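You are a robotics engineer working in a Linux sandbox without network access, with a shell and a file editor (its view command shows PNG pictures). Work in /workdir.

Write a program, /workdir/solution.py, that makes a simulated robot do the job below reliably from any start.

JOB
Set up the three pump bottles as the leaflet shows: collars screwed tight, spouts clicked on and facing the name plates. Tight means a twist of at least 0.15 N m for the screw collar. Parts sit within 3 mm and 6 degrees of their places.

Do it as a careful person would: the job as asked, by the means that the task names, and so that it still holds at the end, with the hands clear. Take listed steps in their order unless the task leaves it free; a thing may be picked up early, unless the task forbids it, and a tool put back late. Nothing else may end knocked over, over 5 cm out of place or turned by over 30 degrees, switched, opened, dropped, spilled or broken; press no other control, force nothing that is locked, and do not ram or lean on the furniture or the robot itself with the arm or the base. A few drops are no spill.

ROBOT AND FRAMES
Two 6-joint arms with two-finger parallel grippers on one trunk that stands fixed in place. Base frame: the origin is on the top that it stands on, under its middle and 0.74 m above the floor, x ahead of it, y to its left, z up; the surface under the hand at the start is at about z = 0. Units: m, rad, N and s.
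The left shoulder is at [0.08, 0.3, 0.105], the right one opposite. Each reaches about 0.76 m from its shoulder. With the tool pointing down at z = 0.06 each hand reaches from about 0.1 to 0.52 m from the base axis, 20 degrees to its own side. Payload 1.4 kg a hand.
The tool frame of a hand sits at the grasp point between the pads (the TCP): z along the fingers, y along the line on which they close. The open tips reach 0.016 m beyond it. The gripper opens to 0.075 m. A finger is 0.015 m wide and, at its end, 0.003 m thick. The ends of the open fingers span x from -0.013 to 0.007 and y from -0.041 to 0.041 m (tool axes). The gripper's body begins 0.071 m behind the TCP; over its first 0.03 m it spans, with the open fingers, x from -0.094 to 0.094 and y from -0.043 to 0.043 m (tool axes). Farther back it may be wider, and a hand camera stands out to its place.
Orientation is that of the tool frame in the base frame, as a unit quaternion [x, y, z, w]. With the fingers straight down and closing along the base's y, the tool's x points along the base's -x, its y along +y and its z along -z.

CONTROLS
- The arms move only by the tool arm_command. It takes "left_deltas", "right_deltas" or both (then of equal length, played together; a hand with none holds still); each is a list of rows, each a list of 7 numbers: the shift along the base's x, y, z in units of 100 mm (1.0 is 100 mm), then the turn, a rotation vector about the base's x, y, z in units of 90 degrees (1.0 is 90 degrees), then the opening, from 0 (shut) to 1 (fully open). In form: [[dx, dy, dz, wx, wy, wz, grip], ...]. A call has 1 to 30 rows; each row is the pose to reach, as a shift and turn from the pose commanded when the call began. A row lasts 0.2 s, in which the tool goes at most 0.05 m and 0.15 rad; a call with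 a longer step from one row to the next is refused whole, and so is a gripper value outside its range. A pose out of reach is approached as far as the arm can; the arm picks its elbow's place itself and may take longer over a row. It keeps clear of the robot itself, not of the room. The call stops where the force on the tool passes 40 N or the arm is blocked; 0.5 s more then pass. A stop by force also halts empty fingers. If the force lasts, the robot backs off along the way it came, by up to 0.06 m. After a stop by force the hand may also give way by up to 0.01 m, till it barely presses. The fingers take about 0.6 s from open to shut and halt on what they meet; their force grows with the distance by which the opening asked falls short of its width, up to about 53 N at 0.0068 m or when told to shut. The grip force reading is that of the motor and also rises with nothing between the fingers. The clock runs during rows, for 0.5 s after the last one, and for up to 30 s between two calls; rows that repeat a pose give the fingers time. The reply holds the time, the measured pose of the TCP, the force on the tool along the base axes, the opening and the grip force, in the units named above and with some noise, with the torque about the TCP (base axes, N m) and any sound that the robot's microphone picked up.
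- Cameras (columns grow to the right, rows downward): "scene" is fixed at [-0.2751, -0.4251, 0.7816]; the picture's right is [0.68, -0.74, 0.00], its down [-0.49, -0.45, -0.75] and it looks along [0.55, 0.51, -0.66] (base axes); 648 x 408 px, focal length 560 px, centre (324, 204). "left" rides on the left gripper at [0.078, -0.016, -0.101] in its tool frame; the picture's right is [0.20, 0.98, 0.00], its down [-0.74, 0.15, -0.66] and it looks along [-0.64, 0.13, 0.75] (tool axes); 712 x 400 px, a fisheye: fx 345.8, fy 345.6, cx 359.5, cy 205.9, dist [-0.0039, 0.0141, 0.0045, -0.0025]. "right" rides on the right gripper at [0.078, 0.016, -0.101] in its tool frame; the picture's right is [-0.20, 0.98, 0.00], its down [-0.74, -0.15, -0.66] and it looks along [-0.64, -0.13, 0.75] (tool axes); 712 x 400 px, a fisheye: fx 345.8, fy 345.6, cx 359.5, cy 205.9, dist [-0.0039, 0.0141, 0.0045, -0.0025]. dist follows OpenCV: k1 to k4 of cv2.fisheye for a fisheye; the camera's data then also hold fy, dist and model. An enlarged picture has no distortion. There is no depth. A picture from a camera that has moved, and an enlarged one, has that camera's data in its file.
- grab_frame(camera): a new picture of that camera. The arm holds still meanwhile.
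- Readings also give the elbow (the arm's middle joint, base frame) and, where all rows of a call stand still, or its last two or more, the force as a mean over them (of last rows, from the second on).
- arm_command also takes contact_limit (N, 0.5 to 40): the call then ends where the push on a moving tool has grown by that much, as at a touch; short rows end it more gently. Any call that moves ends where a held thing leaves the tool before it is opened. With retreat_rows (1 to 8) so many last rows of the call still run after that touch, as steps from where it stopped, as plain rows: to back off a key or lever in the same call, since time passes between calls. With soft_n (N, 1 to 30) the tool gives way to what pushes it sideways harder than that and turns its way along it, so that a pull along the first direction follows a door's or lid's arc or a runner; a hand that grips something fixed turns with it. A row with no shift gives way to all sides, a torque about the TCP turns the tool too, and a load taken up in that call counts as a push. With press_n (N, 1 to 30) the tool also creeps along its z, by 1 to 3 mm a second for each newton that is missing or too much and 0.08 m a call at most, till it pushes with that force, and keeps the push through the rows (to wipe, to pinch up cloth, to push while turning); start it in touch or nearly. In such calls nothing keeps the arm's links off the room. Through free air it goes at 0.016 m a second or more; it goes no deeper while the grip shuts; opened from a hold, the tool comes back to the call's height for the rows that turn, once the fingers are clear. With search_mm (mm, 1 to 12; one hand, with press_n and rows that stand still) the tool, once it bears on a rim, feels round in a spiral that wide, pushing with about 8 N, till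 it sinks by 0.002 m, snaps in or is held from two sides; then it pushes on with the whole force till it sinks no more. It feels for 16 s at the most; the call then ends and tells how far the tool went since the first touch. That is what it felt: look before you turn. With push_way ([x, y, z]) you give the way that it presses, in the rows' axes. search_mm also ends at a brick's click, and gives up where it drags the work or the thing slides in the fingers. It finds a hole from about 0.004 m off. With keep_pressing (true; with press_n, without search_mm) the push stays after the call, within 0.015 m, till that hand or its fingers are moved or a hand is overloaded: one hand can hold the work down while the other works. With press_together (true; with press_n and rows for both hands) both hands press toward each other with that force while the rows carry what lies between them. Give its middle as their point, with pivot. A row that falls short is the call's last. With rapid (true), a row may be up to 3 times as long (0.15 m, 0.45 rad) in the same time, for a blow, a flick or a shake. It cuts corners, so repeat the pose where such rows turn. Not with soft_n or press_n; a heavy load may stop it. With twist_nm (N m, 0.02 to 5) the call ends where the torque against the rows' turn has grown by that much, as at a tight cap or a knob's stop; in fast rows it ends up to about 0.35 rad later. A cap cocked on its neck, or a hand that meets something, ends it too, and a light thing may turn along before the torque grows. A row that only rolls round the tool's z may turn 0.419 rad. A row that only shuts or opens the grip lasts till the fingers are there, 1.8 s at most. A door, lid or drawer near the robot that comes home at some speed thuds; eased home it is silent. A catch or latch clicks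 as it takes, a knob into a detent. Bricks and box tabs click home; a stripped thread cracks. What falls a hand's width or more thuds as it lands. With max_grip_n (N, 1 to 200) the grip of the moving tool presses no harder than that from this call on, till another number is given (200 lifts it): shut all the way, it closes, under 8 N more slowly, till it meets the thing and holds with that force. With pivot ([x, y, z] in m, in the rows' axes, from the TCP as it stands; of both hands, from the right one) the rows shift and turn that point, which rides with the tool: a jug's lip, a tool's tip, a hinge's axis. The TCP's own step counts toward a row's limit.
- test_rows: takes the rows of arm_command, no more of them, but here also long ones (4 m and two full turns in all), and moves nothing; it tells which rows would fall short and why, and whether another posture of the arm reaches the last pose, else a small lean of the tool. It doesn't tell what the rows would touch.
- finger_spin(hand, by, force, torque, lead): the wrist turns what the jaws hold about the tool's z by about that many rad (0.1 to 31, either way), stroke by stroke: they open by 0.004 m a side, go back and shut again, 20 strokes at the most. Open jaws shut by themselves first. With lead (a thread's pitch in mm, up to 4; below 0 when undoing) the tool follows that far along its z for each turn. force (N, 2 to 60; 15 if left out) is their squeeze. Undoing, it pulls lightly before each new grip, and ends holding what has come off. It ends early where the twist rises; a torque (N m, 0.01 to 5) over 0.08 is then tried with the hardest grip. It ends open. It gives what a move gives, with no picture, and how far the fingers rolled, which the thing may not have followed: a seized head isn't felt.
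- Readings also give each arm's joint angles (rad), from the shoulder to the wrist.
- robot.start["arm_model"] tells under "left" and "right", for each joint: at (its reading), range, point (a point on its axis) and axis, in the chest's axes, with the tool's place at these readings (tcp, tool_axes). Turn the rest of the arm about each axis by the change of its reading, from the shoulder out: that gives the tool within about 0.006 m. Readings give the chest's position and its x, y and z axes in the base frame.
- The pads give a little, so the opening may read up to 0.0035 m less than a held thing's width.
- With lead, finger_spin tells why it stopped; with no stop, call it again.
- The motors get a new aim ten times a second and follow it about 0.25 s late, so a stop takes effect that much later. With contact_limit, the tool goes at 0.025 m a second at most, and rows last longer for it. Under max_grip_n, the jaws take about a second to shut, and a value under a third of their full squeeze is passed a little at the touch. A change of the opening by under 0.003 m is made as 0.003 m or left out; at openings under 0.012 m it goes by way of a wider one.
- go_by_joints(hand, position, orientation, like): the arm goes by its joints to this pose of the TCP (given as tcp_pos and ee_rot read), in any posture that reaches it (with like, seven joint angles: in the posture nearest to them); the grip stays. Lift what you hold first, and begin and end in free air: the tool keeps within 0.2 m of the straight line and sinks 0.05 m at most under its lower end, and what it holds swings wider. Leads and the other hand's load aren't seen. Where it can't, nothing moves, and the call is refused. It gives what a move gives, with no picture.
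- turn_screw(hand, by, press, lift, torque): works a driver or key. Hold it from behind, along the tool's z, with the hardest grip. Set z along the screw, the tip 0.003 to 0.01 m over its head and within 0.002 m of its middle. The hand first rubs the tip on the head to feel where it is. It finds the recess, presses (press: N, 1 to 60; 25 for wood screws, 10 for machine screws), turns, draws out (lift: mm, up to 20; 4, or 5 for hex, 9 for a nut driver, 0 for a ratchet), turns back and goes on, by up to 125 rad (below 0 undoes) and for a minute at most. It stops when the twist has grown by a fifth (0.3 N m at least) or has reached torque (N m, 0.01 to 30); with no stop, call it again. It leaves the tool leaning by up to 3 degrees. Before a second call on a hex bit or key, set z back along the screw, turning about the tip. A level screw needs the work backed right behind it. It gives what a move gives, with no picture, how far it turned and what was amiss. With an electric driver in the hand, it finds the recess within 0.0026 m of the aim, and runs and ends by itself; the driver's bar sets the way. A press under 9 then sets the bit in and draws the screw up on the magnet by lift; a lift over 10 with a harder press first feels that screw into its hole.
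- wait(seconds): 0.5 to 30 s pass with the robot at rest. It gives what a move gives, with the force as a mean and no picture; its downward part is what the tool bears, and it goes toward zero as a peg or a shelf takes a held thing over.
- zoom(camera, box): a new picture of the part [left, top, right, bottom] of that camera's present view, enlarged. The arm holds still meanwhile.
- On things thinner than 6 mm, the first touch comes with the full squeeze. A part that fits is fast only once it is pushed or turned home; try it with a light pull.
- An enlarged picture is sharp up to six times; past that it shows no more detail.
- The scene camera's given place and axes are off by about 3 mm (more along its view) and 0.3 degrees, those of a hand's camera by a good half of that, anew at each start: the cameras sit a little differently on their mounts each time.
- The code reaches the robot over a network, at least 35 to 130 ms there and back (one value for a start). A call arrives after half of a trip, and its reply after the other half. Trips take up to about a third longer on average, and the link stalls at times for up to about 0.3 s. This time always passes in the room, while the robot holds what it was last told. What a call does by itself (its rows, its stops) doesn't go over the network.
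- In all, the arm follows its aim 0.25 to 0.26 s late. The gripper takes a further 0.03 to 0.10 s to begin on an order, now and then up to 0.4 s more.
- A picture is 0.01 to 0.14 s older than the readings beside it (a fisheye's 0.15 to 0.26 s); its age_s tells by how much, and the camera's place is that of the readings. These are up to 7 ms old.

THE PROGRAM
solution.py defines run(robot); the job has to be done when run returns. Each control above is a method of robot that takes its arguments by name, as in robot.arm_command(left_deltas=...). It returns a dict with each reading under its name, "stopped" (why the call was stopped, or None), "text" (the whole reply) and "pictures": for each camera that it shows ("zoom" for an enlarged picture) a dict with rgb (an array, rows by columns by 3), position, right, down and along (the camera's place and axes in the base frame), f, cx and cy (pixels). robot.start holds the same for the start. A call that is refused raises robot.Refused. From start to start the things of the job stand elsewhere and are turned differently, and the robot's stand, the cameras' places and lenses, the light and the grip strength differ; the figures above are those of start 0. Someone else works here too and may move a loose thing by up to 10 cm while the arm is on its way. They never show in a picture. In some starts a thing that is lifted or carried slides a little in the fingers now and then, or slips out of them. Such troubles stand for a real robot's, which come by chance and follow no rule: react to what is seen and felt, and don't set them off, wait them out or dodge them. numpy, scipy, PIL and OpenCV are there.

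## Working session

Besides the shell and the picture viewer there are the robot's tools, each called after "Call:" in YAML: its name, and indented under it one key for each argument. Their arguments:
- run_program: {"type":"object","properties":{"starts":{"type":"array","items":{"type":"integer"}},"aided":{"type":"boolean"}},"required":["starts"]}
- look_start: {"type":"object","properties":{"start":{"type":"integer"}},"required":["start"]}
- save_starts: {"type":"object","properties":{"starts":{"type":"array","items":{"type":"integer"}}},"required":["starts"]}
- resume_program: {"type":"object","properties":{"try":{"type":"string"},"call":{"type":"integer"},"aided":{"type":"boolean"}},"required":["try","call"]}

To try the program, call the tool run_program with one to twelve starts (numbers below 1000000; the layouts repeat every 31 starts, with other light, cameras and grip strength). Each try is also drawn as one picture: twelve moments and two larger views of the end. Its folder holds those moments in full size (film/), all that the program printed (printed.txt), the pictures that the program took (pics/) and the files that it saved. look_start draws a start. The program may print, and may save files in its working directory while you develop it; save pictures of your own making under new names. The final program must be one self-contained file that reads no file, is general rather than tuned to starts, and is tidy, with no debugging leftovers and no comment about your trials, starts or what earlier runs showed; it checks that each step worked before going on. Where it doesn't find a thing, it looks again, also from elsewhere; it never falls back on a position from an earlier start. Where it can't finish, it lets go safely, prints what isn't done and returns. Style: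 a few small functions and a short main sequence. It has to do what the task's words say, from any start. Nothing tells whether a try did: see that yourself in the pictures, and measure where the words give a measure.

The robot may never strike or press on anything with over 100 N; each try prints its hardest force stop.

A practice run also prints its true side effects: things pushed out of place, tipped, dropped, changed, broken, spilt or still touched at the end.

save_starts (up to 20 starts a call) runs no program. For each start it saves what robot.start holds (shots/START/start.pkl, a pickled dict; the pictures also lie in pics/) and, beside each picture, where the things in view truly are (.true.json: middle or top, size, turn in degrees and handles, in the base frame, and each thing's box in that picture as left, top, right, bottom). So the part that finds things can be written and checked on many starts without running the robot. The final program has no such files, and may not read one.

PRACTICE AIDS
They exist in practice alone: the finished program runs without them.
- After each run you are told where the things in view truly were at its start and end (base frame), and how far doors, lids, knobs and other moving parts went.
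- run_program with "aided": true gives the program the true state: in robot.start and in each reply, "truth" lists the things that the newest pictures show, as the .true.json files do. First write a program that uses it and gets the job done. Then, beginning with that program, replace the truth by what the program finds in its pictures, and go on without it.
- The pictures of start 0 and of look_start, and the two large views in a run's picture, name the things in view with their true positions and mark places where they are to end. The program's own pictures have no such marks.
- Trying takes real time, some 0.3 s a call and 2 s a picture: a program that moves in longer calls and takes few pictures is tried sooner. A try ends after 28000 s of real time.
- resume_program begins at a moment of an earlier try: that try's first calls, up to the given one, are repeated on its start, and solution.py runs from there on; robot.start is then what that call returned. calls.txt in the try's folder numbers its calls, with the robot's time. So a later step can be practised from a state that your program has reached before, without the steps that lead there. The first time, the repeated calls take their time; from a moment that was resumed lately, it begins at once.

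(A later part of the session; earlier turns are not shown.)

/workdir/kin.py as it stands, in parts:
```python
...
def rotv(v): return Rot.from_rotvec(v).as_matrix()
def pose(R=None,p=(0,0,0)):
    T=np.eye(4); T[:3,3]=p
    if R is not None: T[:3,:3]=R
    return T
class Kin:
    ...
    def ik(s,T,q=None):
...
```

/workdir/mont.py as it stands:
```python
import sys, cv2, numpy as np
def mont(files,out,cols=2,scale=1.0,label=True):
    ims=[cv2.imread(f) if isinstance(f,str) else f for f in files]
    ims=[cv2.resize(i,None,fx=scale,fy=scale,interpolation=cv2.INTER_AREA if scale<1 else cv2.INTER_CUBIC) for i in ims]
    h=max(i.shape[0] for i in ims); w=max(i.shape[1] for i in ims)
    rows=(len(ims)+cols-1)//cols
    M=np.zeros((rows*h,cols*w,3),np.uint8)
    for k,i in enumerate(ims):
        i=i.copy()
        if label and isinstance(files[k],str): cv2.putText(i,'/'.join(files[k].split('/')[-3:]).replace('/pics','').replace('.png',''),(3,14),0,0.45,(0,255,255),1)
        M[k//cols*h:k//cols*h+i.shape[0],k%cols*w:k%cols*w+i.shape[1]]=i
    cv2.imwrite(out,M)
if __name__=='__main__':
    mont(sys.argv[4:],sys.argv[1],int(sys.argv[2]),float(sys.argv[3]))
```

View /tmp/m.png

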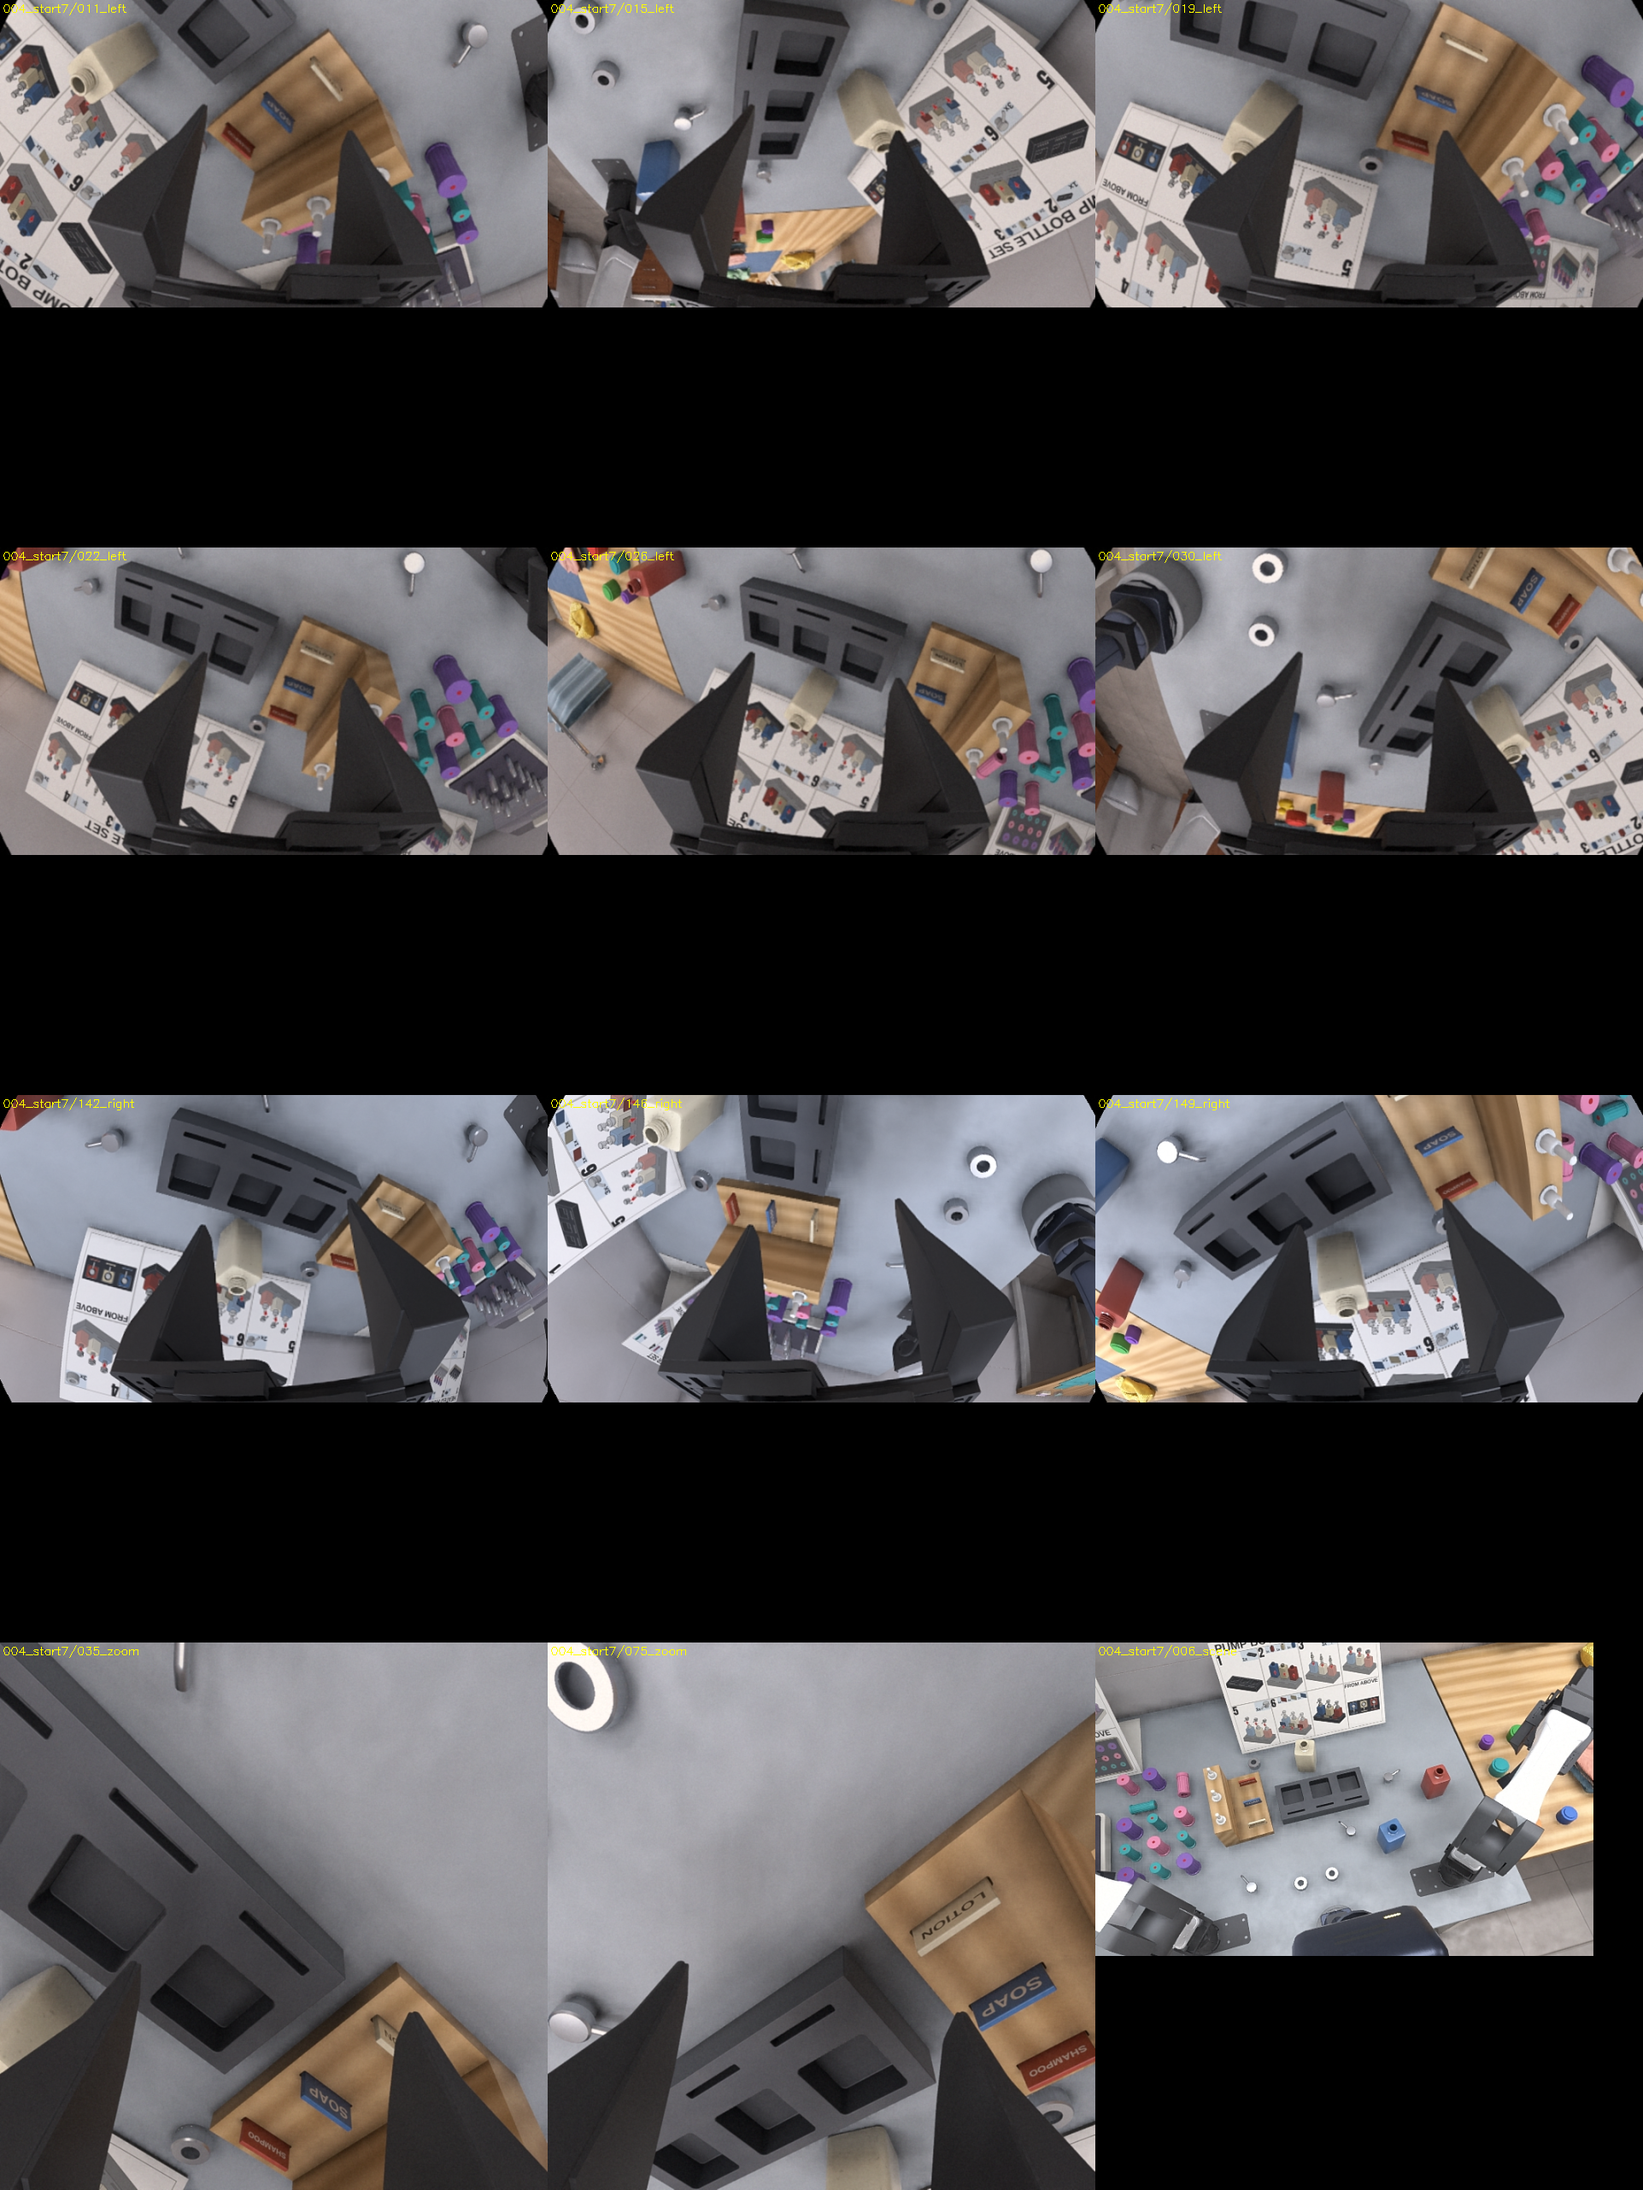

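```bash
cd /workdir; cat > vis0.py <<'EOF'
import numpy as np, cv2, pickle
from scipy.spatial.transform import Rotation as Rot
from scipy.ndimage import map_coordinates
from kin import *
np.set_printoptions(precision=2,suppress=True,linewidth=170)
MM=1e-3
def unit(v): 
    v=np.asarray(v,float); return v/np.maximum(np.linalg.norm(v,axis=-1,keepdims=True),1e-12)
def apply(T,X): return X@T[:3,:3].T+T[:3,3]
def inv(T): return pose(T[:3,:3].T,-T[:3,:3].T@T[:3,3])
def flat(x,y,yaw=0,z=0): return pose(rotv([0,0,yaw]),(x,y,z))
def small(d): return pose(rotv(d[3:]),d[:3])
def diff(A,B): return np.r_[A[:3,3]-B[:3,3],Rot.from_matrix(A[:3,:3]@B[:3,:3].T).as_rotvec()]
def circle(r,z,n=40):
    a=np.arange(n)*2*np.pi/n; return np.c_[r*np.cos(a),r*np.sin(a),np.full(n,z)]
def rect(a,b,z,r=0,at=(0,0),n=4):
    P=[]
    for k,(sx,sy) in enumerate(((1,1),(-1,1),(-1,-1),(1,-1))):
        for t in (np.linspace(0,1,n+1) if r else [0]):
            P.append([at[0]+sx*(a/2-r)+r*np.cos((k+t)*np.pi/2),at[1]+sy*(b/2-r)+r*np.sin((k+t)*np.pi/2),z])
    return np.array(P)
def loft(rings,lines,step=4,T=None,count=None):
    """rings bottom->top outside; returns rows X,D,N1,N2,sharp"""
    V=np.array(rings)*MM
    if T is not None: V=apply(T,V)
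    W=np.roll(V,-1,1)
    N=unit(np.cross(W[1:]-V[:-1],V[1:]-W[:-1]))
    out=[]
    def add(a,b,n1,n2,sharp):
        n=max(1,round(np.linalg.norm(b-a)/(step*MM)))
        if count is not None: n=next(count)
        COUNTS.append(n)
        for t in (np.arange(n)+.5)/n: out.append([*(a+(b-a)*t),*unit(b-a),*n1,*n2,sharp])
    for i in range(len(V)):
        for j in range(V.shape[1]):
            if 0<i<len(V)-1 and lines[i-1]!='x': add(V[i,j],W[i,j],N[i-1,j],N[i,j],lines[i-1]=='s')
            if i<len(V)-1 and abs(N[i,j]@N[i,j-1])<.99999: add(V[i,j],V[i+1,j],N[i,j-1],N[i,j],N[i,j]@N[i,j-1]<.5)
    return np.array(out)
COUNTS=[]
def hull(P):
    from scipy.spatial import ConvexHull
    return np.unique(ConvexHull(np.vstack(P)*MM).equations.round(6),axis=0)
def block(a,b,z0,z1,at=(0,0),lines='ss',**k):
    return loft([rect(.01,.01,z0,0,at),rect(a,b,z0,0,at),rect(a,b,z1,0,at),rect(.01,.01,z1,0,at)],lines,**k)
def rim(a,b,z,r,at,**k):
    return loft([rect(a+2,b+2,z,r+1,at,2),rect(a,b,z,r,at,2),rect(a,b,z-1,r,at,2)],'s',**k)
def lathe(prof,lines,**k): return loft([circle(max(r,.01),z) for r,z in prof],lines,**k)
def solid(a,b,z0,z1,at=(0,0),r=0): return hull([rect(a,b,z0,r,at,1),rect(a,b,z1,r,at,1)])
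def drum(r,z0,z1): return hull([circle(r,z0,12),circle(r,z1,12)])
DIM=dict(ta=98,tb=228,th=30,pa=52.5,px=13,pp=75,sx=-37.5,sa=5.5,sb=46.5,
 ra=180,rb=125,rt=40,rl=18,rh=98,
 bw=50,bh=88,br=6,nr=12,nh=104,ni=8.5,
 fr=11,f0=88,f1=90,ur=6.5,uh=102,sr=4,sh=124,
 cr=15,ch=16,cc=1.5,ci=7.3,
 hr=13,h0=10,h1=22,hc=1.5,kr=9,zr=3.2,zh=17,zl=35,
 la=44,lb=4,lh=32)
def models(d,count=None):
    g=type('D',(),d); k=dict(count=count); M={}
    def sharp(E): return E[E[:,12]>0]
    M['tray']=(np.vstack([block(g.ta,g.tb,0,g.th,**k)]+[sharp(rim(g.pa,g.pa,g.th,4,(g.px,y),**k)) for y in (-g.pp,0,g.pp)]+[sharp(rim(g.sa,g.sb,g.th,1.5,(g.sx,y),**k)) for y in (-g.pp,0,g.pp)]),[solid(g.ta,g.tb,0,g.th)])
    M['rack']=(np.vstack([block(g.ra,g.rb-g.rt+3,0,g.rl,(0,-g.rt/2+1.5),step=6,**k),block(g.ra,g.rt,0,g.rh,(0,g.rb/2-g.rt/2),step=6,**k)]),[solid(g.ra+2,g.rb-g.rt,0,g.rl,(0,-g.rt/2)),solid(g.ra,g.rt,0,g.rh,(0,g.rb/2-g.rt/2))])
    w,r=g.bw,g.br
    M['bottle']=(np.vstack([loft([rect(w-6,w-6,0,r-3),rect(w-2,w-2,0,r-1),rect(w,w,1.5,r),rect(w,w,g.bh-1.5,r),rect(w-2,w-2,g.bh,r-1),rect(w-6,w-6,g.bh,r-3)],'oooo',**k),
        lathe([(g.nr,g.bh+3),(g.nr,g.nh-1),(g.nr-1,g.nh),(g.ni,g.nh),(g.ni,g.nh-.5)],'oos',**k)]),[solid(w,w,0,g.bh,r=r),drum(g.nr,g.bh,g.nh)])
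    M['pump']=(lathe([(0,g.f0),(g.fr,g.f0),(g.fr,g.f1),(g.ur,g.f1),(g.ur,g.uh-1),(g.ur-1,g.uh),(g.sr,g.uh),(g.sr,g.sh-.8),(g.sr-.8,g.sh),(0,g.sh)],'ssxooxoo',step=3,**k),[drum(g.fr,g.f0,g.f1),drum(g.ur,g.f1,g.uh),drum(g.sr,g.uh,g.sh)])
    M['collar']=(lathe([(0,0),(g.cr,0),(g.cr,g.ch-g.cc),(g.cr-g.cc,g.ch),(g.ci,g.ch),(g.ci,g.ch-.5)],'ooss',step=3,**k),[drum(g.cr,0,g.ch)])
    M['spout']=(np.vstack([lathe([(0,0),(g.kr,0),(g.kr,g.h0),(g.hr,g.h0),(g.hr,g.h1-g.hc),(g.hr-g.hc,g.h1),(0,g.h1)],'oxoos',step=3,**k),
        lathe([(g.zr,g.hr+1),(g.zr,g.zl)],'',step=2,T=pose(rotv([0,np.pi/2,0]),(0,0,g.zh*MM)),**k)]),[drum(g.kr,0,g.h0),drum(g.hr,g.h0,g.h1)])
    M['plate']=(block(g.lb,g.la,0,g.lh,step=3,**k),[solid(g.lb,g.la,0,g.lh)])
    return M
def lens(c,P):
    if 'dist' in c:
        r=np.hypot(P[:,0],P[:,1])+1e-12; t=np.arctan2(r,P[:,2]); k=c['dist']
        s=t*(1+t*t*(k[0]+t*t*(k[1]+t*t*(k[2]+t*t*k[3]))))/r
    else: s=1/np.maximum(P[:,2],1e-3)
    return np.c_[c['cx']+c['f']*P[:,0]*s,c['cy']+c.get('fy',c['f'])*P[:,1]*s]+PIX
PIX=-.5
def campose(c): return pose(Rot.from_matrix(np.c_[c['right'],c['down'],c['along']]).as_matrix(),c['position'])
def hidden(eye,X,planes,shrink=.0006):
    a=planes[:,:3]@eye+planes[:,3]+shrink; b=(X-eye)@planes[:,:3].T
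    b=np.where(np.abs(b)<1e-12,1e-12,b); t=-a/b
    return np.maximum(np.where(b<0,t,0).max(1),0)<np.minimum(np.where(b>0,t,1).min(1),1)
def visible(c,C,E,T,bodies,mask=None):
    eye=apply(inv(T),C[:3,3]); v=eye-E[:,:3]
    f1=(v*E[:,6:9]).sum(1)>0; f2=(v*E[:,9:12]).sum(1)>0
    k=np.flatnonzero(np.where(E[:,12]>0,f1|f2,f1^f2))
    X=apply(T,E[k,:3]); P=apply(inv(C),X); uv=lens(c,P); h,w=c['rgb'].shape[:2]
    ok=(P[:,2]>.02)&(uv>4).all(1)&(uv<[w-5,h-5]).all(1)
    k,X,uv=k[ok],X[ok],uv[ok]; ok=np.ones(len(k),bool)
    if mask is not None: ok&=~mask[uv[:,1].astype(int),uv[:,0].astype(int)]
    for S,B in bodies:
        I=inv(B)
        for p in S: ok&=~hidden(apply(I,C[:3,3]),apply(I,X),p)
    return k[ok]
def screen(c,C,E,T):
    A=inv(C)@T; uv=lens(c,apply(A,E[:,:3])); t=unit(lens(c,apply(A,E[:,:3]+1e-4*E[:,3:6]))-uv)
    return uv,np.c_[-t[:,1],t[:,0]]
def grads(c,s=1.0):
    if 'g' not in c:
        I=cv2.GaussianBlur(np.sqrt(c['rgb'].astype(np.float32)+4)*16,(0,0),s)
        c['g']=np.dstack([cv2.Sobel(I,-1,1,0,scale=1/8),cv2.Sobel(I,-1,0,1,scale=1/8)])
    return c['g']
def samp(G,U): 
    U=U.astype(np.float32); return np.concatenate([cv2.remap(G[...,i:i+3],U[...,0],U[...,1],cv2.INTER_LINEAR) for i in (0,3)],-1)
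def profile(c,uv,n,R):
    s=np.arange(-R,R+.25,.5); t=np.c_[n[:,1],-n[:,0]]
    g=sum(samp(grads(c),uv[:,None]+s[None,:,None]*n[:,None]+j*t[:,None]) for j in (-1.5,0,1.5))/3
    a=np.linalg.norm(g[...,:3]*n[:,None,:1]+g[...,3:]*n[:,None,1:],axis=-1)
    b=np.linalg.norm(g[...,:3]*t[:,None,:1]+g[...,3:]*t[:,None,1:],axis=-1)
    return s,np.maximum(a-b,0)
def match(c,uv,n,sig):
    s,a=profile(c,uv,n,np.ceil(3*sig)+1)
    m=a[:,1:-1]; pk=(m>a[:,:-2])&(m>=a[:,2:])
    sc=pk*m/(m+4)*np.exp(-.5*(s[1:-1]/sig)**2)*(m>1)
    j=sc.argmax(1); i=np.arange(len(j)); l,m0,r=a[i,j],a[i,j+1],a[i,j+2]
    d=s[j+1]+.25*(l-r)/np.minimum(l-2*m0+r,-1e-6)*(sc[i,j]>0)
    return d,sc[i,j]
def fingermask(c):
    if 'mask' not in c:
        I=cv2.GaussianBlur(c['rgb'],(0,0),1.5).max(2); c['mask']=cv2.dilate(cv2.morphologyEx((I<42).astype(np.uint8),cv2.MORPH_OPEN,np.ones((15,15))),np.ones((9,9)))>0
    return c['mask']
def draw(c,C,items,scale=1):
    I=cv2.resize(c['rgb'][...,::-1].copy(),None,fx=scale,fy=scale,interpolation=cv2.INTER_CUBIC); bodies=[(m[1],T) for m,T in items]
    for m,T in items:
        k=visible(c,C,m[0],T,bodies)
        if len(k):
            for u in (screen(c,C,m[0][k],T)[0]+.5)*scale-.5: cv2.circle(I,tuple((u*8).round().astype(int)),7,(0,255,0),-1,cv2.LINE_AA,3)
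    return I
def coarse(c,C,items,R=40,mask=None):
    bodies=[(m[1],T) for m,T in items]; E=[]
    for m,T in items:
        k=visible(c,C,m[0],T,bodies,mask); E.append(np.c_[apply(T,m[0][k,:3]),m[0][k,3:6]@T[:3,:3].T])
    E=np.vstack(E); G=grads(c); maps=[]
    for a in np.arange(8)*np.pi/8:
        x=np.linalg.norm(G[...,:3]*np.cos(a)+G[...,3:]*np.sin(a),axis=-1); y=np.linalg.norm(-G[...,:3]*np.sin(a)+G[...,3:]*np.cos(a),axis=-1)
        m=np.maximum(x-y,0); m=m/(m+4); m=cv2.GaussianBlur(m,(0,0),2); maps.append(m-cv2.GaussianBlur(m,(0,0),8))
    maps=np.array(maps); best=(-1,None); h,w=maps.shape[1:]
    sh=np.arange(-R,R+1,3); 
    for it in range(2):
      for roll in np.radians(np.arange(-5,5.1,1.25)):
        C2=C@small([0,0,0,0,0,roll]); uv,n=screen(c,C2,E,np.eye(4)); b=np.round(np.arctan2(n[:,1],n[:,0])/np.pi*8).astype(int)%8
        u=np.clip(uv[:,0,None,None].round().astype(int)+sh[None,None,:],0,w-1); v=np.clip(uv[:,1,None,None].round().astype(int)+sh[None,:,None],0,h-1)
        S=maps[b[:,None,None],v,u].mean(0); i,j=np.unravel_index(S.argmax(),S.shape)
        if S[i,j]>best[0]: best=(S[i,j],C2@small([0,0,0,sh[i]/c['f'],-sh[j]/c['f'],0]))
      C=best[1]; sh=np.arange(-6,7,2); best=(-1,None)
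    return C
def tooltrue(r,h): return pose(Rot.from_quat(r[h+'_ee_rot']).as_matrix(),r[h+'_tcp_pos'])
def twistjac(c,C,E,T,n):
    X=apply(T,E[:,:3]); P=apply(inv(C),X); uv=lens(c,P)
    g=np.stack([((lens(c,P+1e-5*e)-uv)*n).sum(1)/1e-5 for e in np.eye(3)],1)@C[:3,:3].T
    return g,X
EOF
cat > t1.py <<'EOF'
from vis0 import *
from mont import mont
M=models(DIM)
L=pickle.load(open('runs/003_start7/log.pkl','rb'))
def world(truth,tray):
    it=[];P=[t for t in truth if t['name']=='white pump']
    a,b=np.array(P[0]['centre']),np.array(P[2]['centre']); yaw=np.arctan2(*(a-b)[[1,0]])
    rack=flat(*((a+b)/2)[:2],yaw)@flat(0,-.0425)
    it=[('tray',tray),('rack',rack)]
    for t in truth:
        x,y,z=t['centre']; w=np.radians(t['yaw']); n=t['name']
        if 'bottle' in n: it.append(('bottle',flat(x,y,w)))
        if 'white' in n: it.append(('pump',flat(x,y,0,.01)))
        if 'plate' in n: it.append(('plate',flat(x,y,yaw,.008)))
        if 'collar' in n: it.append(('collar',flat(x,y)))
        if 'spout' in n: it.append(('spout',flat(x,y,w-np.pi/2)@flat(-.0145,0)))
    return it
if __name__=='__main__':
    it=world(L[0]['truth'],flat(.342,-.038,0))
    ims=[]
    for i in (2,4,12,17,13,16):
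        c=L[i]['pictures']['zoom']; ims.append(draw(c,campose(c),[(M[n],T) for n,T in it]))
    mont(ims,'/tmp/m.png',3)
EOF
python3 t1.py
```

```text
(no output)
```

View /tmp/m.png

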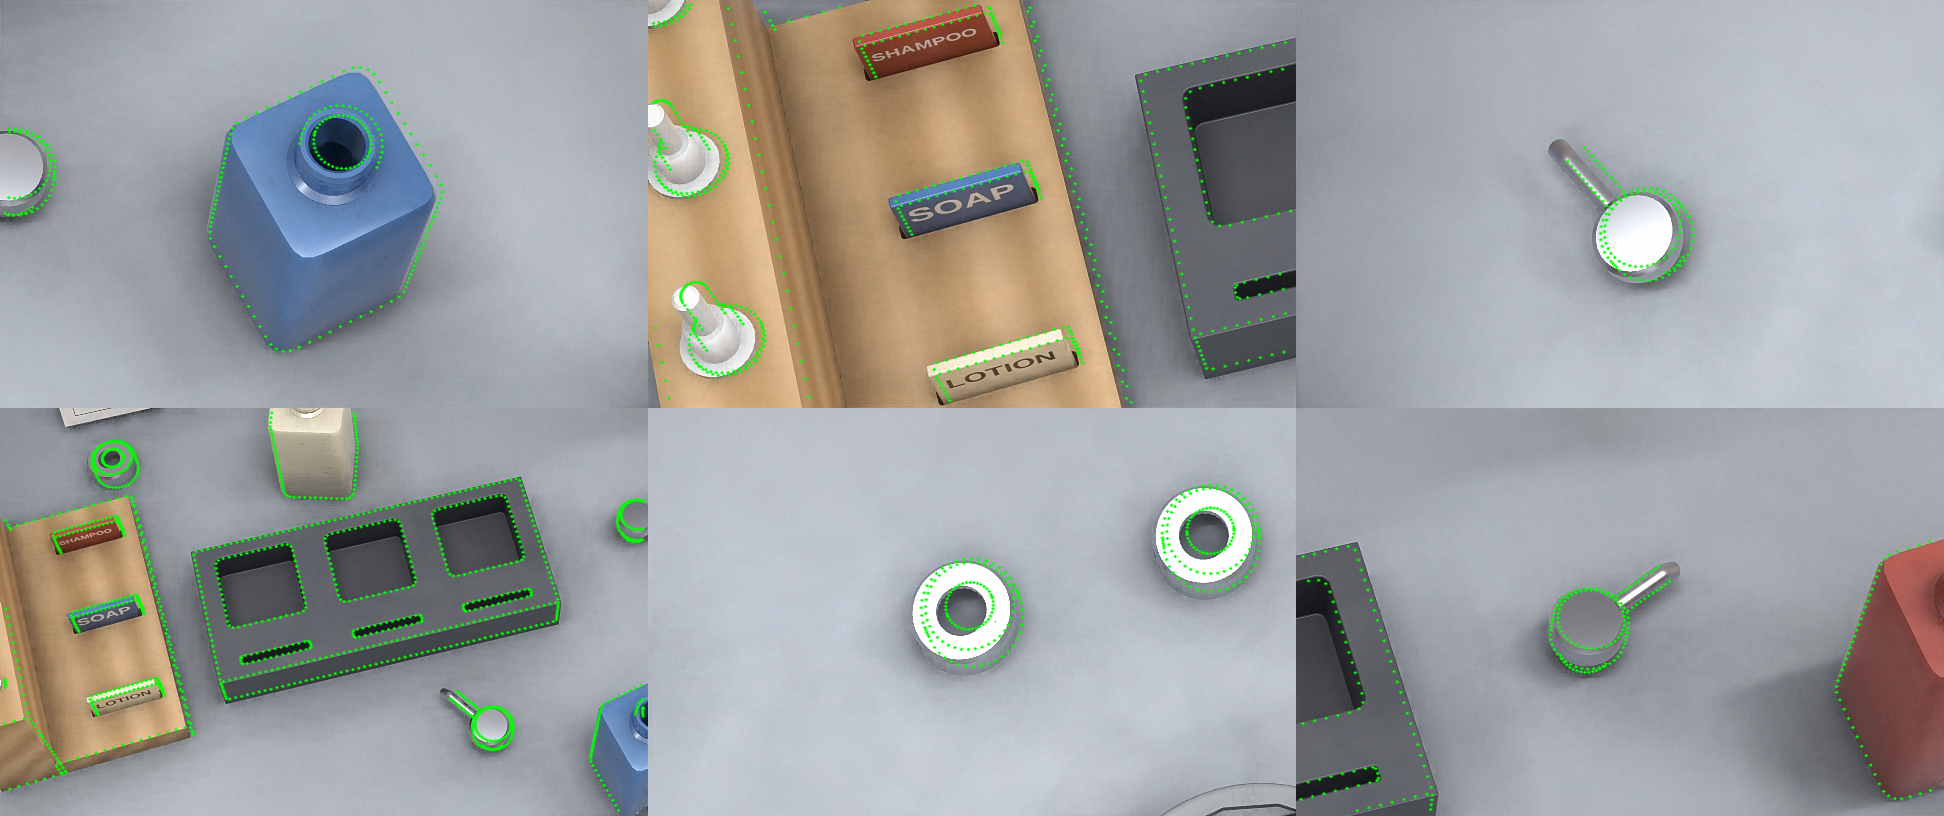

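```bash
cd /workdir; cat > ba.py <<'EOF'
import vis0
from vis0 import *
from t1 import world
from mont import mont
import json,sys
vis0.COUNTS.clear(); M=models(DIM); CN=list(vis0.COUNTS)
mk=lambda d: models(d,iter(CN))
L1=pickle.load(open('runs/003_start1/log.pkl','rb')); L7=pickle.load(open('runs/003_start7/log.pkl','rb'))
t5=json.load(open('shots/5/pics/000_scene.true.json'))['things']
W={1:world(L1[0]['truth'],flat(.357,-.036,0)),7:world(L7[0]['truth'],flat(.341,-.036,0)),5:world(t5,flat(.337,-.133,0))}
W={s:[[n,T,T.copy()] for n,T in w] for s,w in W.items()}
cams={}; pics=[]
for s,L in ((1,L1),(7,L7)):
    cams[s]=campose(L[0]['pictures']['scene'])
    for r in L[2:17]+([L[17]] if s==7 else []): pics.append((s,s,r['pictures']['zoom'],None))
H={}
for s in (7,5):
    H[s]=pickle.load(open(f'runs/004_start{s}/log.pkl','rb'))
    for i,e in enumerate(H[s]):
        if e['tag']=='scene':
            c=e['r']['pictures']['scene']; cams.setdefault(s,campose(c)); pics.append((s,s,c,None))
            if s==5:
                best=[]
                for yaw in np.radians(np.arange(-10,11,1)):
                    T=flat(.337,-.133,yaw); C=coarse(c,cams[s],[(M['tray'],T)],20); k=visible(c,C,M['tray'][0],T,[(M['tray'][1],T)]); best.append((match(c,*screen(c,C,M['tray'][0][k],T),1)[1].mean(),cams[s]@inv(C)@T))
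                T=max(best,key=lambda b:b[0])[1]; T=flat(T[0,3],T[1,3],np.arctan2(T[1,0],T[0,0])); print(T); W[5][0][1:]=[T,T.copy()]
    for i,e in enumerate(H[s]):
        if e['tag'] in('pic','zoom') and e['r']['pictures']:
            c=list(e['r']['pictures'].values())[0]
            if e['tag']=='zoom': key=(s,i-1)
            else:
                key=(s,i); cams[key]=coarse(c,campose(c),[(M[n],T) for n,T,_ in W[s]],42,fingermask(c))
            pics.append((s,key,c,fingermask(c)))
dims=dict(DIM); names=list(dims)
idx={};n=len(names)
for k in cams: idx[k]=np.arange(n,n+6); n+=6
for s in W:
    for j in range(len(W[s])): idx['o',s,j]=np.arange(n,n+6); n+=6
for it,sig in enumerate([4,4,3,3,2,2,1.5,1.5,1,1,1,1]):
    M=mk(dims); free=it>2
    dM={}
    if free:
      for a,k in enumerate(names):
        M2=mk({**dims,k:dims[k]+.01})
        for o in M:
            D=(M2[o][0][:,:3]-M[o][0][:,:3])/.01
            if np.abs(D).max()>1e-7: dM.setdefault(o,[]).append((a,D))
    A=np.zeros((n,n)); b=np.zeros(n); res=[]
    for s,key,c,mask in pics:
        C=cams[key]; bodies=[(M[o][1],T) for o,T,_ in W[s]]
        for j,(o,T,_) in enumerate(W[s]):
            E=M[o][0]; k=visible(c,C,E,T,bodies,mask)
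            if len(k)<8: continue
            uv,nn=screen(c,C,E[k],T); sg=sig*(2 if c['f']>1500 and it<8 else 1); d,w=match(c,uv,nn,sg); g,X=twistjac(c,C,E[k],T,nn)
            w=w/(1+(d/sg*1.5)**2)*np.minimum(1,np.linalg.norm(g,axis=1)*.003/4)
            J=[np.c_[g,np.cross(X-T[:3,3],g)],-np.c_[g,np.cross(X-C[:3,3],g)]]; ii=[idx['o',s,j],idx[key]]
            for a,D in dM.get(o,[]): J.append(((D[k]@T[:3,:3].T)*g).sum(1)[:,None]); ii.append([a])
            J=np.hstack(J); ii=np.concatenate(ii); A[np.ix_(ii,ii)]+=(J.T*w)@J; b[ii]+=J.T@(w*d); res.append([(w*d*d).sum(),w.sum()])
    for a,k in enumerate(names): A[a,a]+=1+(1e4 if k in('ra','rh','nh','sh') else 0); b[a]+=(DIM[k]-dims[k])*(1+(1e4 if k in('ra','rh','nh','sh') else 0))
    for k in cams: A[idx[k],idx[k]]+=np.r_[[1e4]*3,[1e3]*3]
    for s in W:
        for j,(o,T,T0) in enumerate(W[s]):
            w=1/np.array([.0002,.0002,.00002,.0001,.0001,.01])**2 if o not in('tray',) else 1/np.array([.02,.02,.00002,.0001,.0001,.1])**2
            if o=='spout': w[:2]=1/.001**2
            if o=='plate': w[3:5]=1/.02**2
            A[idx['o',s,j],idx['o',s,j]]+=w; b[idx['o',s,j]]+=w*diff(T0,T)
    x=np.linalg.solve(A,b)
    upd=lambda T,d: pose(rotv(d[3:])@T[:3,:3],T[:3,3]+d[:3])
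    for a,k in enumerate(names): dims[k]+=x[a]
    for k in cams: cams[k]=upd(cams[k],x[idx[k]])
    for s in W:
        for j in range(len(W[s])): W[s][j][1]=upd(W[s][j][1],x[idx['o',s,j]])
    r=np.sum(res,0); print(it,np.sqrt(r[0]/r[1]),r[1])
print({k:round(float(v),2) for k,v in dims.items()})
for s in W: print(s,[(o,(diff(T,np.eye(4))*[1e3,1e3,1e3,57.3,57.3,57.3])) for o,T,_ in W[s][:2]], [(o,diff(inv(W[s][1][1])@T,np.eye(4))*[1e3,1e3,1e3,57.3,57.3,57.3]) for o,T,_ in W[s] if o in('pump','plate')])
pickle.dump((dims,cams,W),open('ba.pkl','wb'))
M=mk(dims)
mont([draw(c,cams[key],[(M[o],T) for o,T,_ in W[s]]) for s,key,c,m in [pics[i] for i in (0,1,2,10,11,15,34,50,70,85,110,130)]],'/tmp/m.png',3)
EOF
time python3 ba.py
```

```text
[[ 1.    0.01  0.    0.34]
 [-0.01  1.   -0.   -0.14]
 [-0.    0.    1.    0.  ]
 [ 0.    0.    0.    1.  ]]
0 1.8639029493555863 60374.76446626192
1 1.6309338415519803 67816.23466650529
2 1.2362578356543628 64831.29696033223
3 1.1743294303055964 67710.2369056562
4 0.7847037632449447 64279.84351305645
5 0.7025605311047334 69621.23077791077
6 0.5443140475651582 65662.43922101437
7 0.5279304091045868 67572.77320483139
8 0.37790222162730913 57245.95776825899
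9 0.36974268729347676 58410.395915786146
10 0.3630059629777231 59547.944051257975
11 0.3581221534146533 60264.894205305296
{'ta': 99.78, 'tb': 229.87, 'th': 33.65, 'pa': 52.18, 'px': 13.91, 'pp': 75.07, 'sx': -37.0, 'sa': 5.41, 'sb': 45.65, 'ra': 180.0, 'rb': 125.01, 'rt': 40.06, 'rl': 17.78, 'rh': 98.0, 'bw': 48.89, 'bh': 87.96, 'br': 5.64, 'nr': 11.43, 'nh': 103.98, 'ni': 8.02, 'fr': 11.18, 'f0': 90.11, 'f1': 90.15, 'ur': 6.88, 'uh': 103.94, 'sr': 3.96, 'sh': 124.01, 'cr': 15.69, 'ch': 16.71, 'cc': 0.82, 'ci': 7.27, 'hr': 12.36, 'h0': 11.76, 'h1': 22.41, 'hc': 0.86, 'kr': 8.94, 'zr': 2.5, 'zh': 17.12, 'zl': 35.0, 'la': 43.66, 'lb': 3.92, 'lh': 31.72}
1 [('tray', array([350.69, -39.86,  -0.  ,  -0.  ,   0.  ,   0.05])), ('rack', array([374.6 , 167.01,   0.  ,  -0.  ,   0.  ,   3.44]))] [('pump', array([61.89, 42.33, 10.  ,  0.  , -0.  , -3.44])), ('plate', array([ -0.36, -29.99,   8.  ,  -0.42,   0.31,  -0.56])), ('pump', array([-0.1 , 42.31, 10.  ,  0.  , -0.  , -3.43])), ('plate', array([-62.31, -29.58,   7.99,   0.33,   0.14,   0.23])), ('pump', array([-62.1 ,  42.33,  10.01,   0.  ,  -0.  ,  -3.47])), ('plate', array([ 61.78, -29.87,   8.  ,  -0.26,   0.05,  -0.47]))]
7 [('tray', array([340.24, -39.75,   0.02,   0.  ,  -0.  ,   0.01])), ('rack', array([360.01, 168.61,   0.  ,  -0.  ,  -0.  ,   2.7 ]))] [('pump', array([62.05, 42.42, 10.  ,  0.  ,  0.  , -2.7 ])), ('plate', array([ -0.3 , -29.63,   7.99,  -0.09,   0.5 ,  -0.09])), ('pump', array([ 0.03, 42.43, 10.  ,  0.  ,  0.  , -2.69])), ('plate', array([-62.16, -29.7 ,   8.  ,   0.13,   0.1 ,   0.  ])), ('pump', array([-61.98,  42.45,  10.01,   0.  ,   0.  ,  -2.72])), ('plate', array([ 61.7 , -29.64,   8.  ,   0.02,   0.53,  -0.03]))]
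5 [('tray', array([ 340.37, -139.84,    0.01,   -0.  ,    0.  ,    0.07])), ('rack', array([405.09, 108.41,  -0.  ,   0.  ,  -0.  ,  -5.31]))] [('pump', array([61.94, 42.29, 10.  , -0.  ,  0.  ,  5.31])), ('plate', array([ -0.32, -29.7 ,   8.  ,   0.1 ,   0.44,  -0.28])), ('pump', array([ 0.02, 42.52, 10.  , -0.  ,  0.  ,  5.31])), ('plate', array([-61.4 , -29.46,   8.01,   0.59,  -0.99,   0.25])), ('pump', array([-61.99,  42.36,  10.01,  -0.  ,   0.  ,   5.33])), ('plate', array([ 61.89, -29.95,   8.  ,  -0.27,  -0.31,  -0.29]))]
real	5m43.630s
user	5m41.729s
sys	0m2.111s
```

View /tmp/m.png

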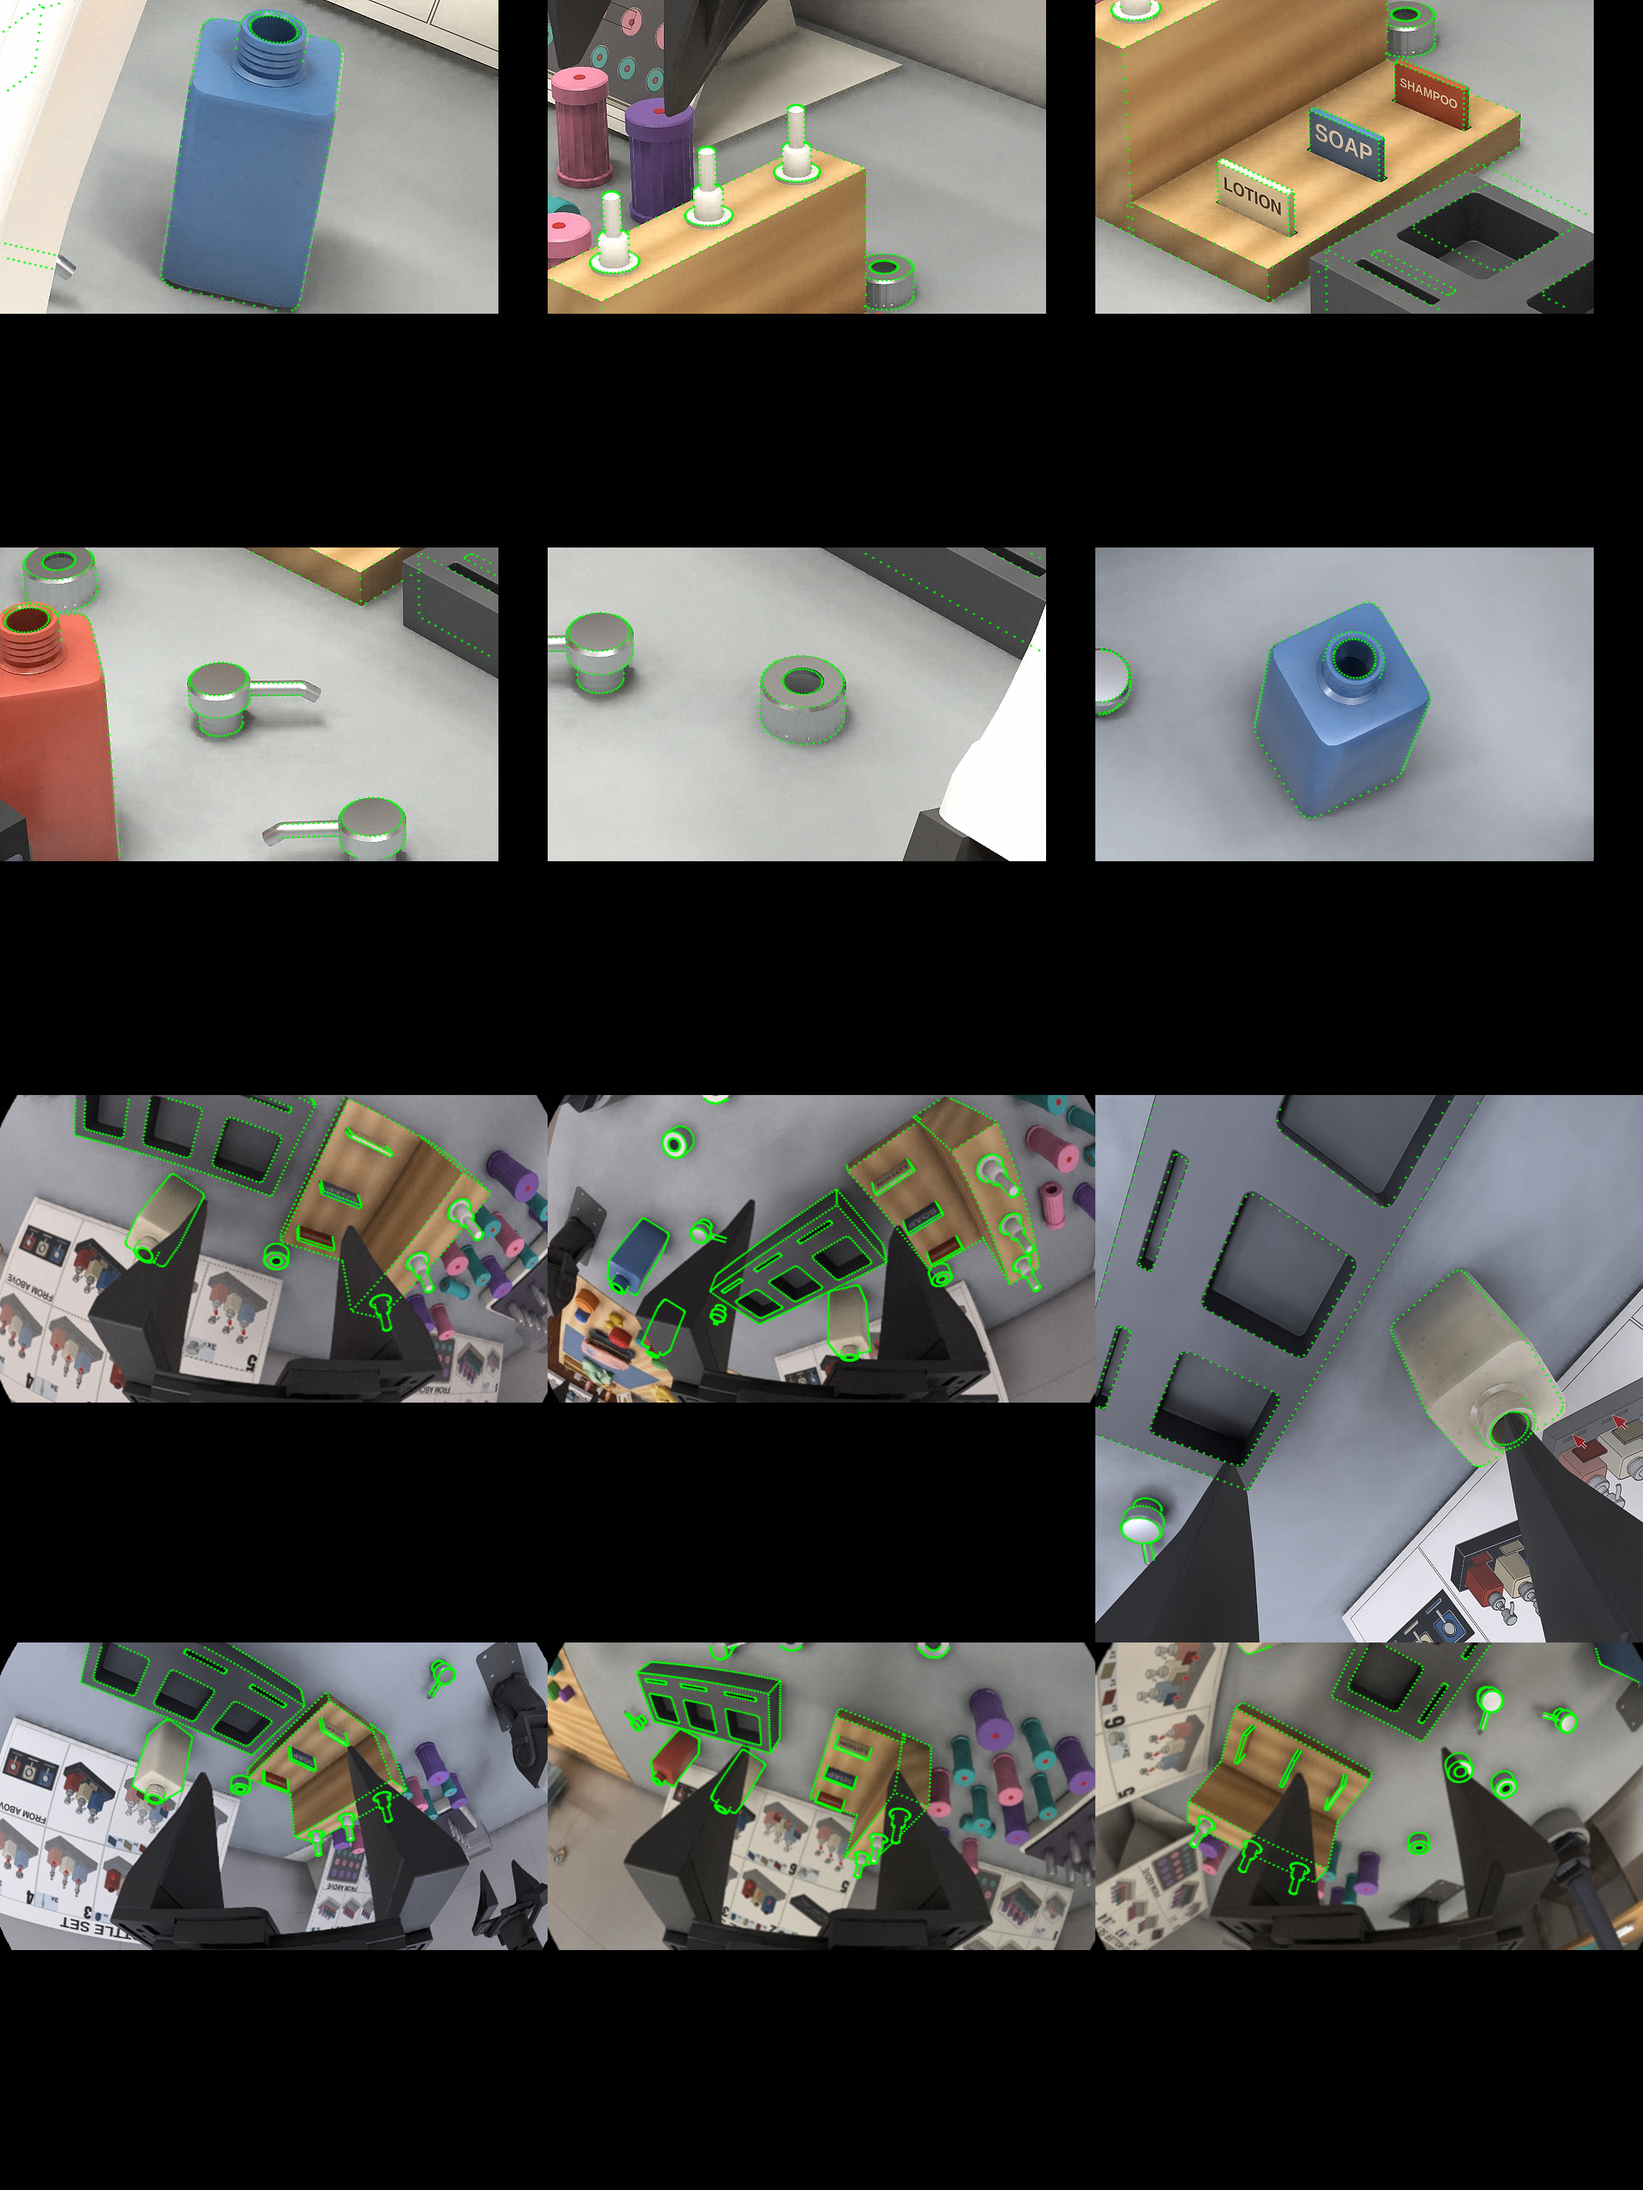

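```bash
cd /workdir; cat > arm1.py <<'EOF'
from vis0 import *
dims,cams,W=pickle.load(open('ba.pkl','rb'))
D={}
for s in (7,5):
    H=pickle.load(open(f'runs/004_start{s}/log.pkl','rb')); st=H[0]['r']
    for h in ('left','right'):
        k=Kin(st,h); D[s,h]=[]
        for i,e in enumerate(H):
            if (s,i) in cams and e['hand']==h:
                r=e['r']; c=r['pictures'][h]; Tr=tooltrue(r,h); mount=inv(Tr)@campose(c); Tt=cams[s,i]@inv(mount)
                q=np.array(r[h+'_joint angles'])[[0,1,3,4,5,6]]; qr=k.ik(Tr,q); qt=k.ik(Tt,q)
                D[s,h].append(dict(q=qr,qt=qt,qc=e['qc'],Tr=Tr,Tt=Tt,mount=mount,f=r[h+'_ft_force'],tq=r[h+'_ft_torque'],i=i))
                if s==7 or len(D[s,h])<8: print(s,h[0],i,'q',qr,'true-read',np.degrees(qt-qr),'cmd-read',np.degrees(e['qc']-qr),'dp',diff(Tt,Tr)[:3]*1000, 'fk %.1f'%(np.abs(q-qr).max()*57.3))
pickle.dump(D,open('arm1.pkl','wb'))
EOF
python3 arm1.py
```

```text
Traceback (most recent call last):
  File "/workdir/arm1.py", line 10, in <module>
    r=e['r']; c=r['pictures'][h]; Tr=tooltrue(r,h); mount=inv(Tr)@campose(c); Tt=cams[s,i]@inv(mount)
                                     ~~~~~~~~^^^^^
  File "/workdir/vis0.py", line 147, in tooltrue
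    def tooltrue(r,h): return pose(Rot.from_quat(r[h+'_ee_rot']).as_matrix(),r[h+'_tcp_pos'])
                                                 ~^^^^^^^^^^^^^
KeyError: 'left_ee_rot'
```

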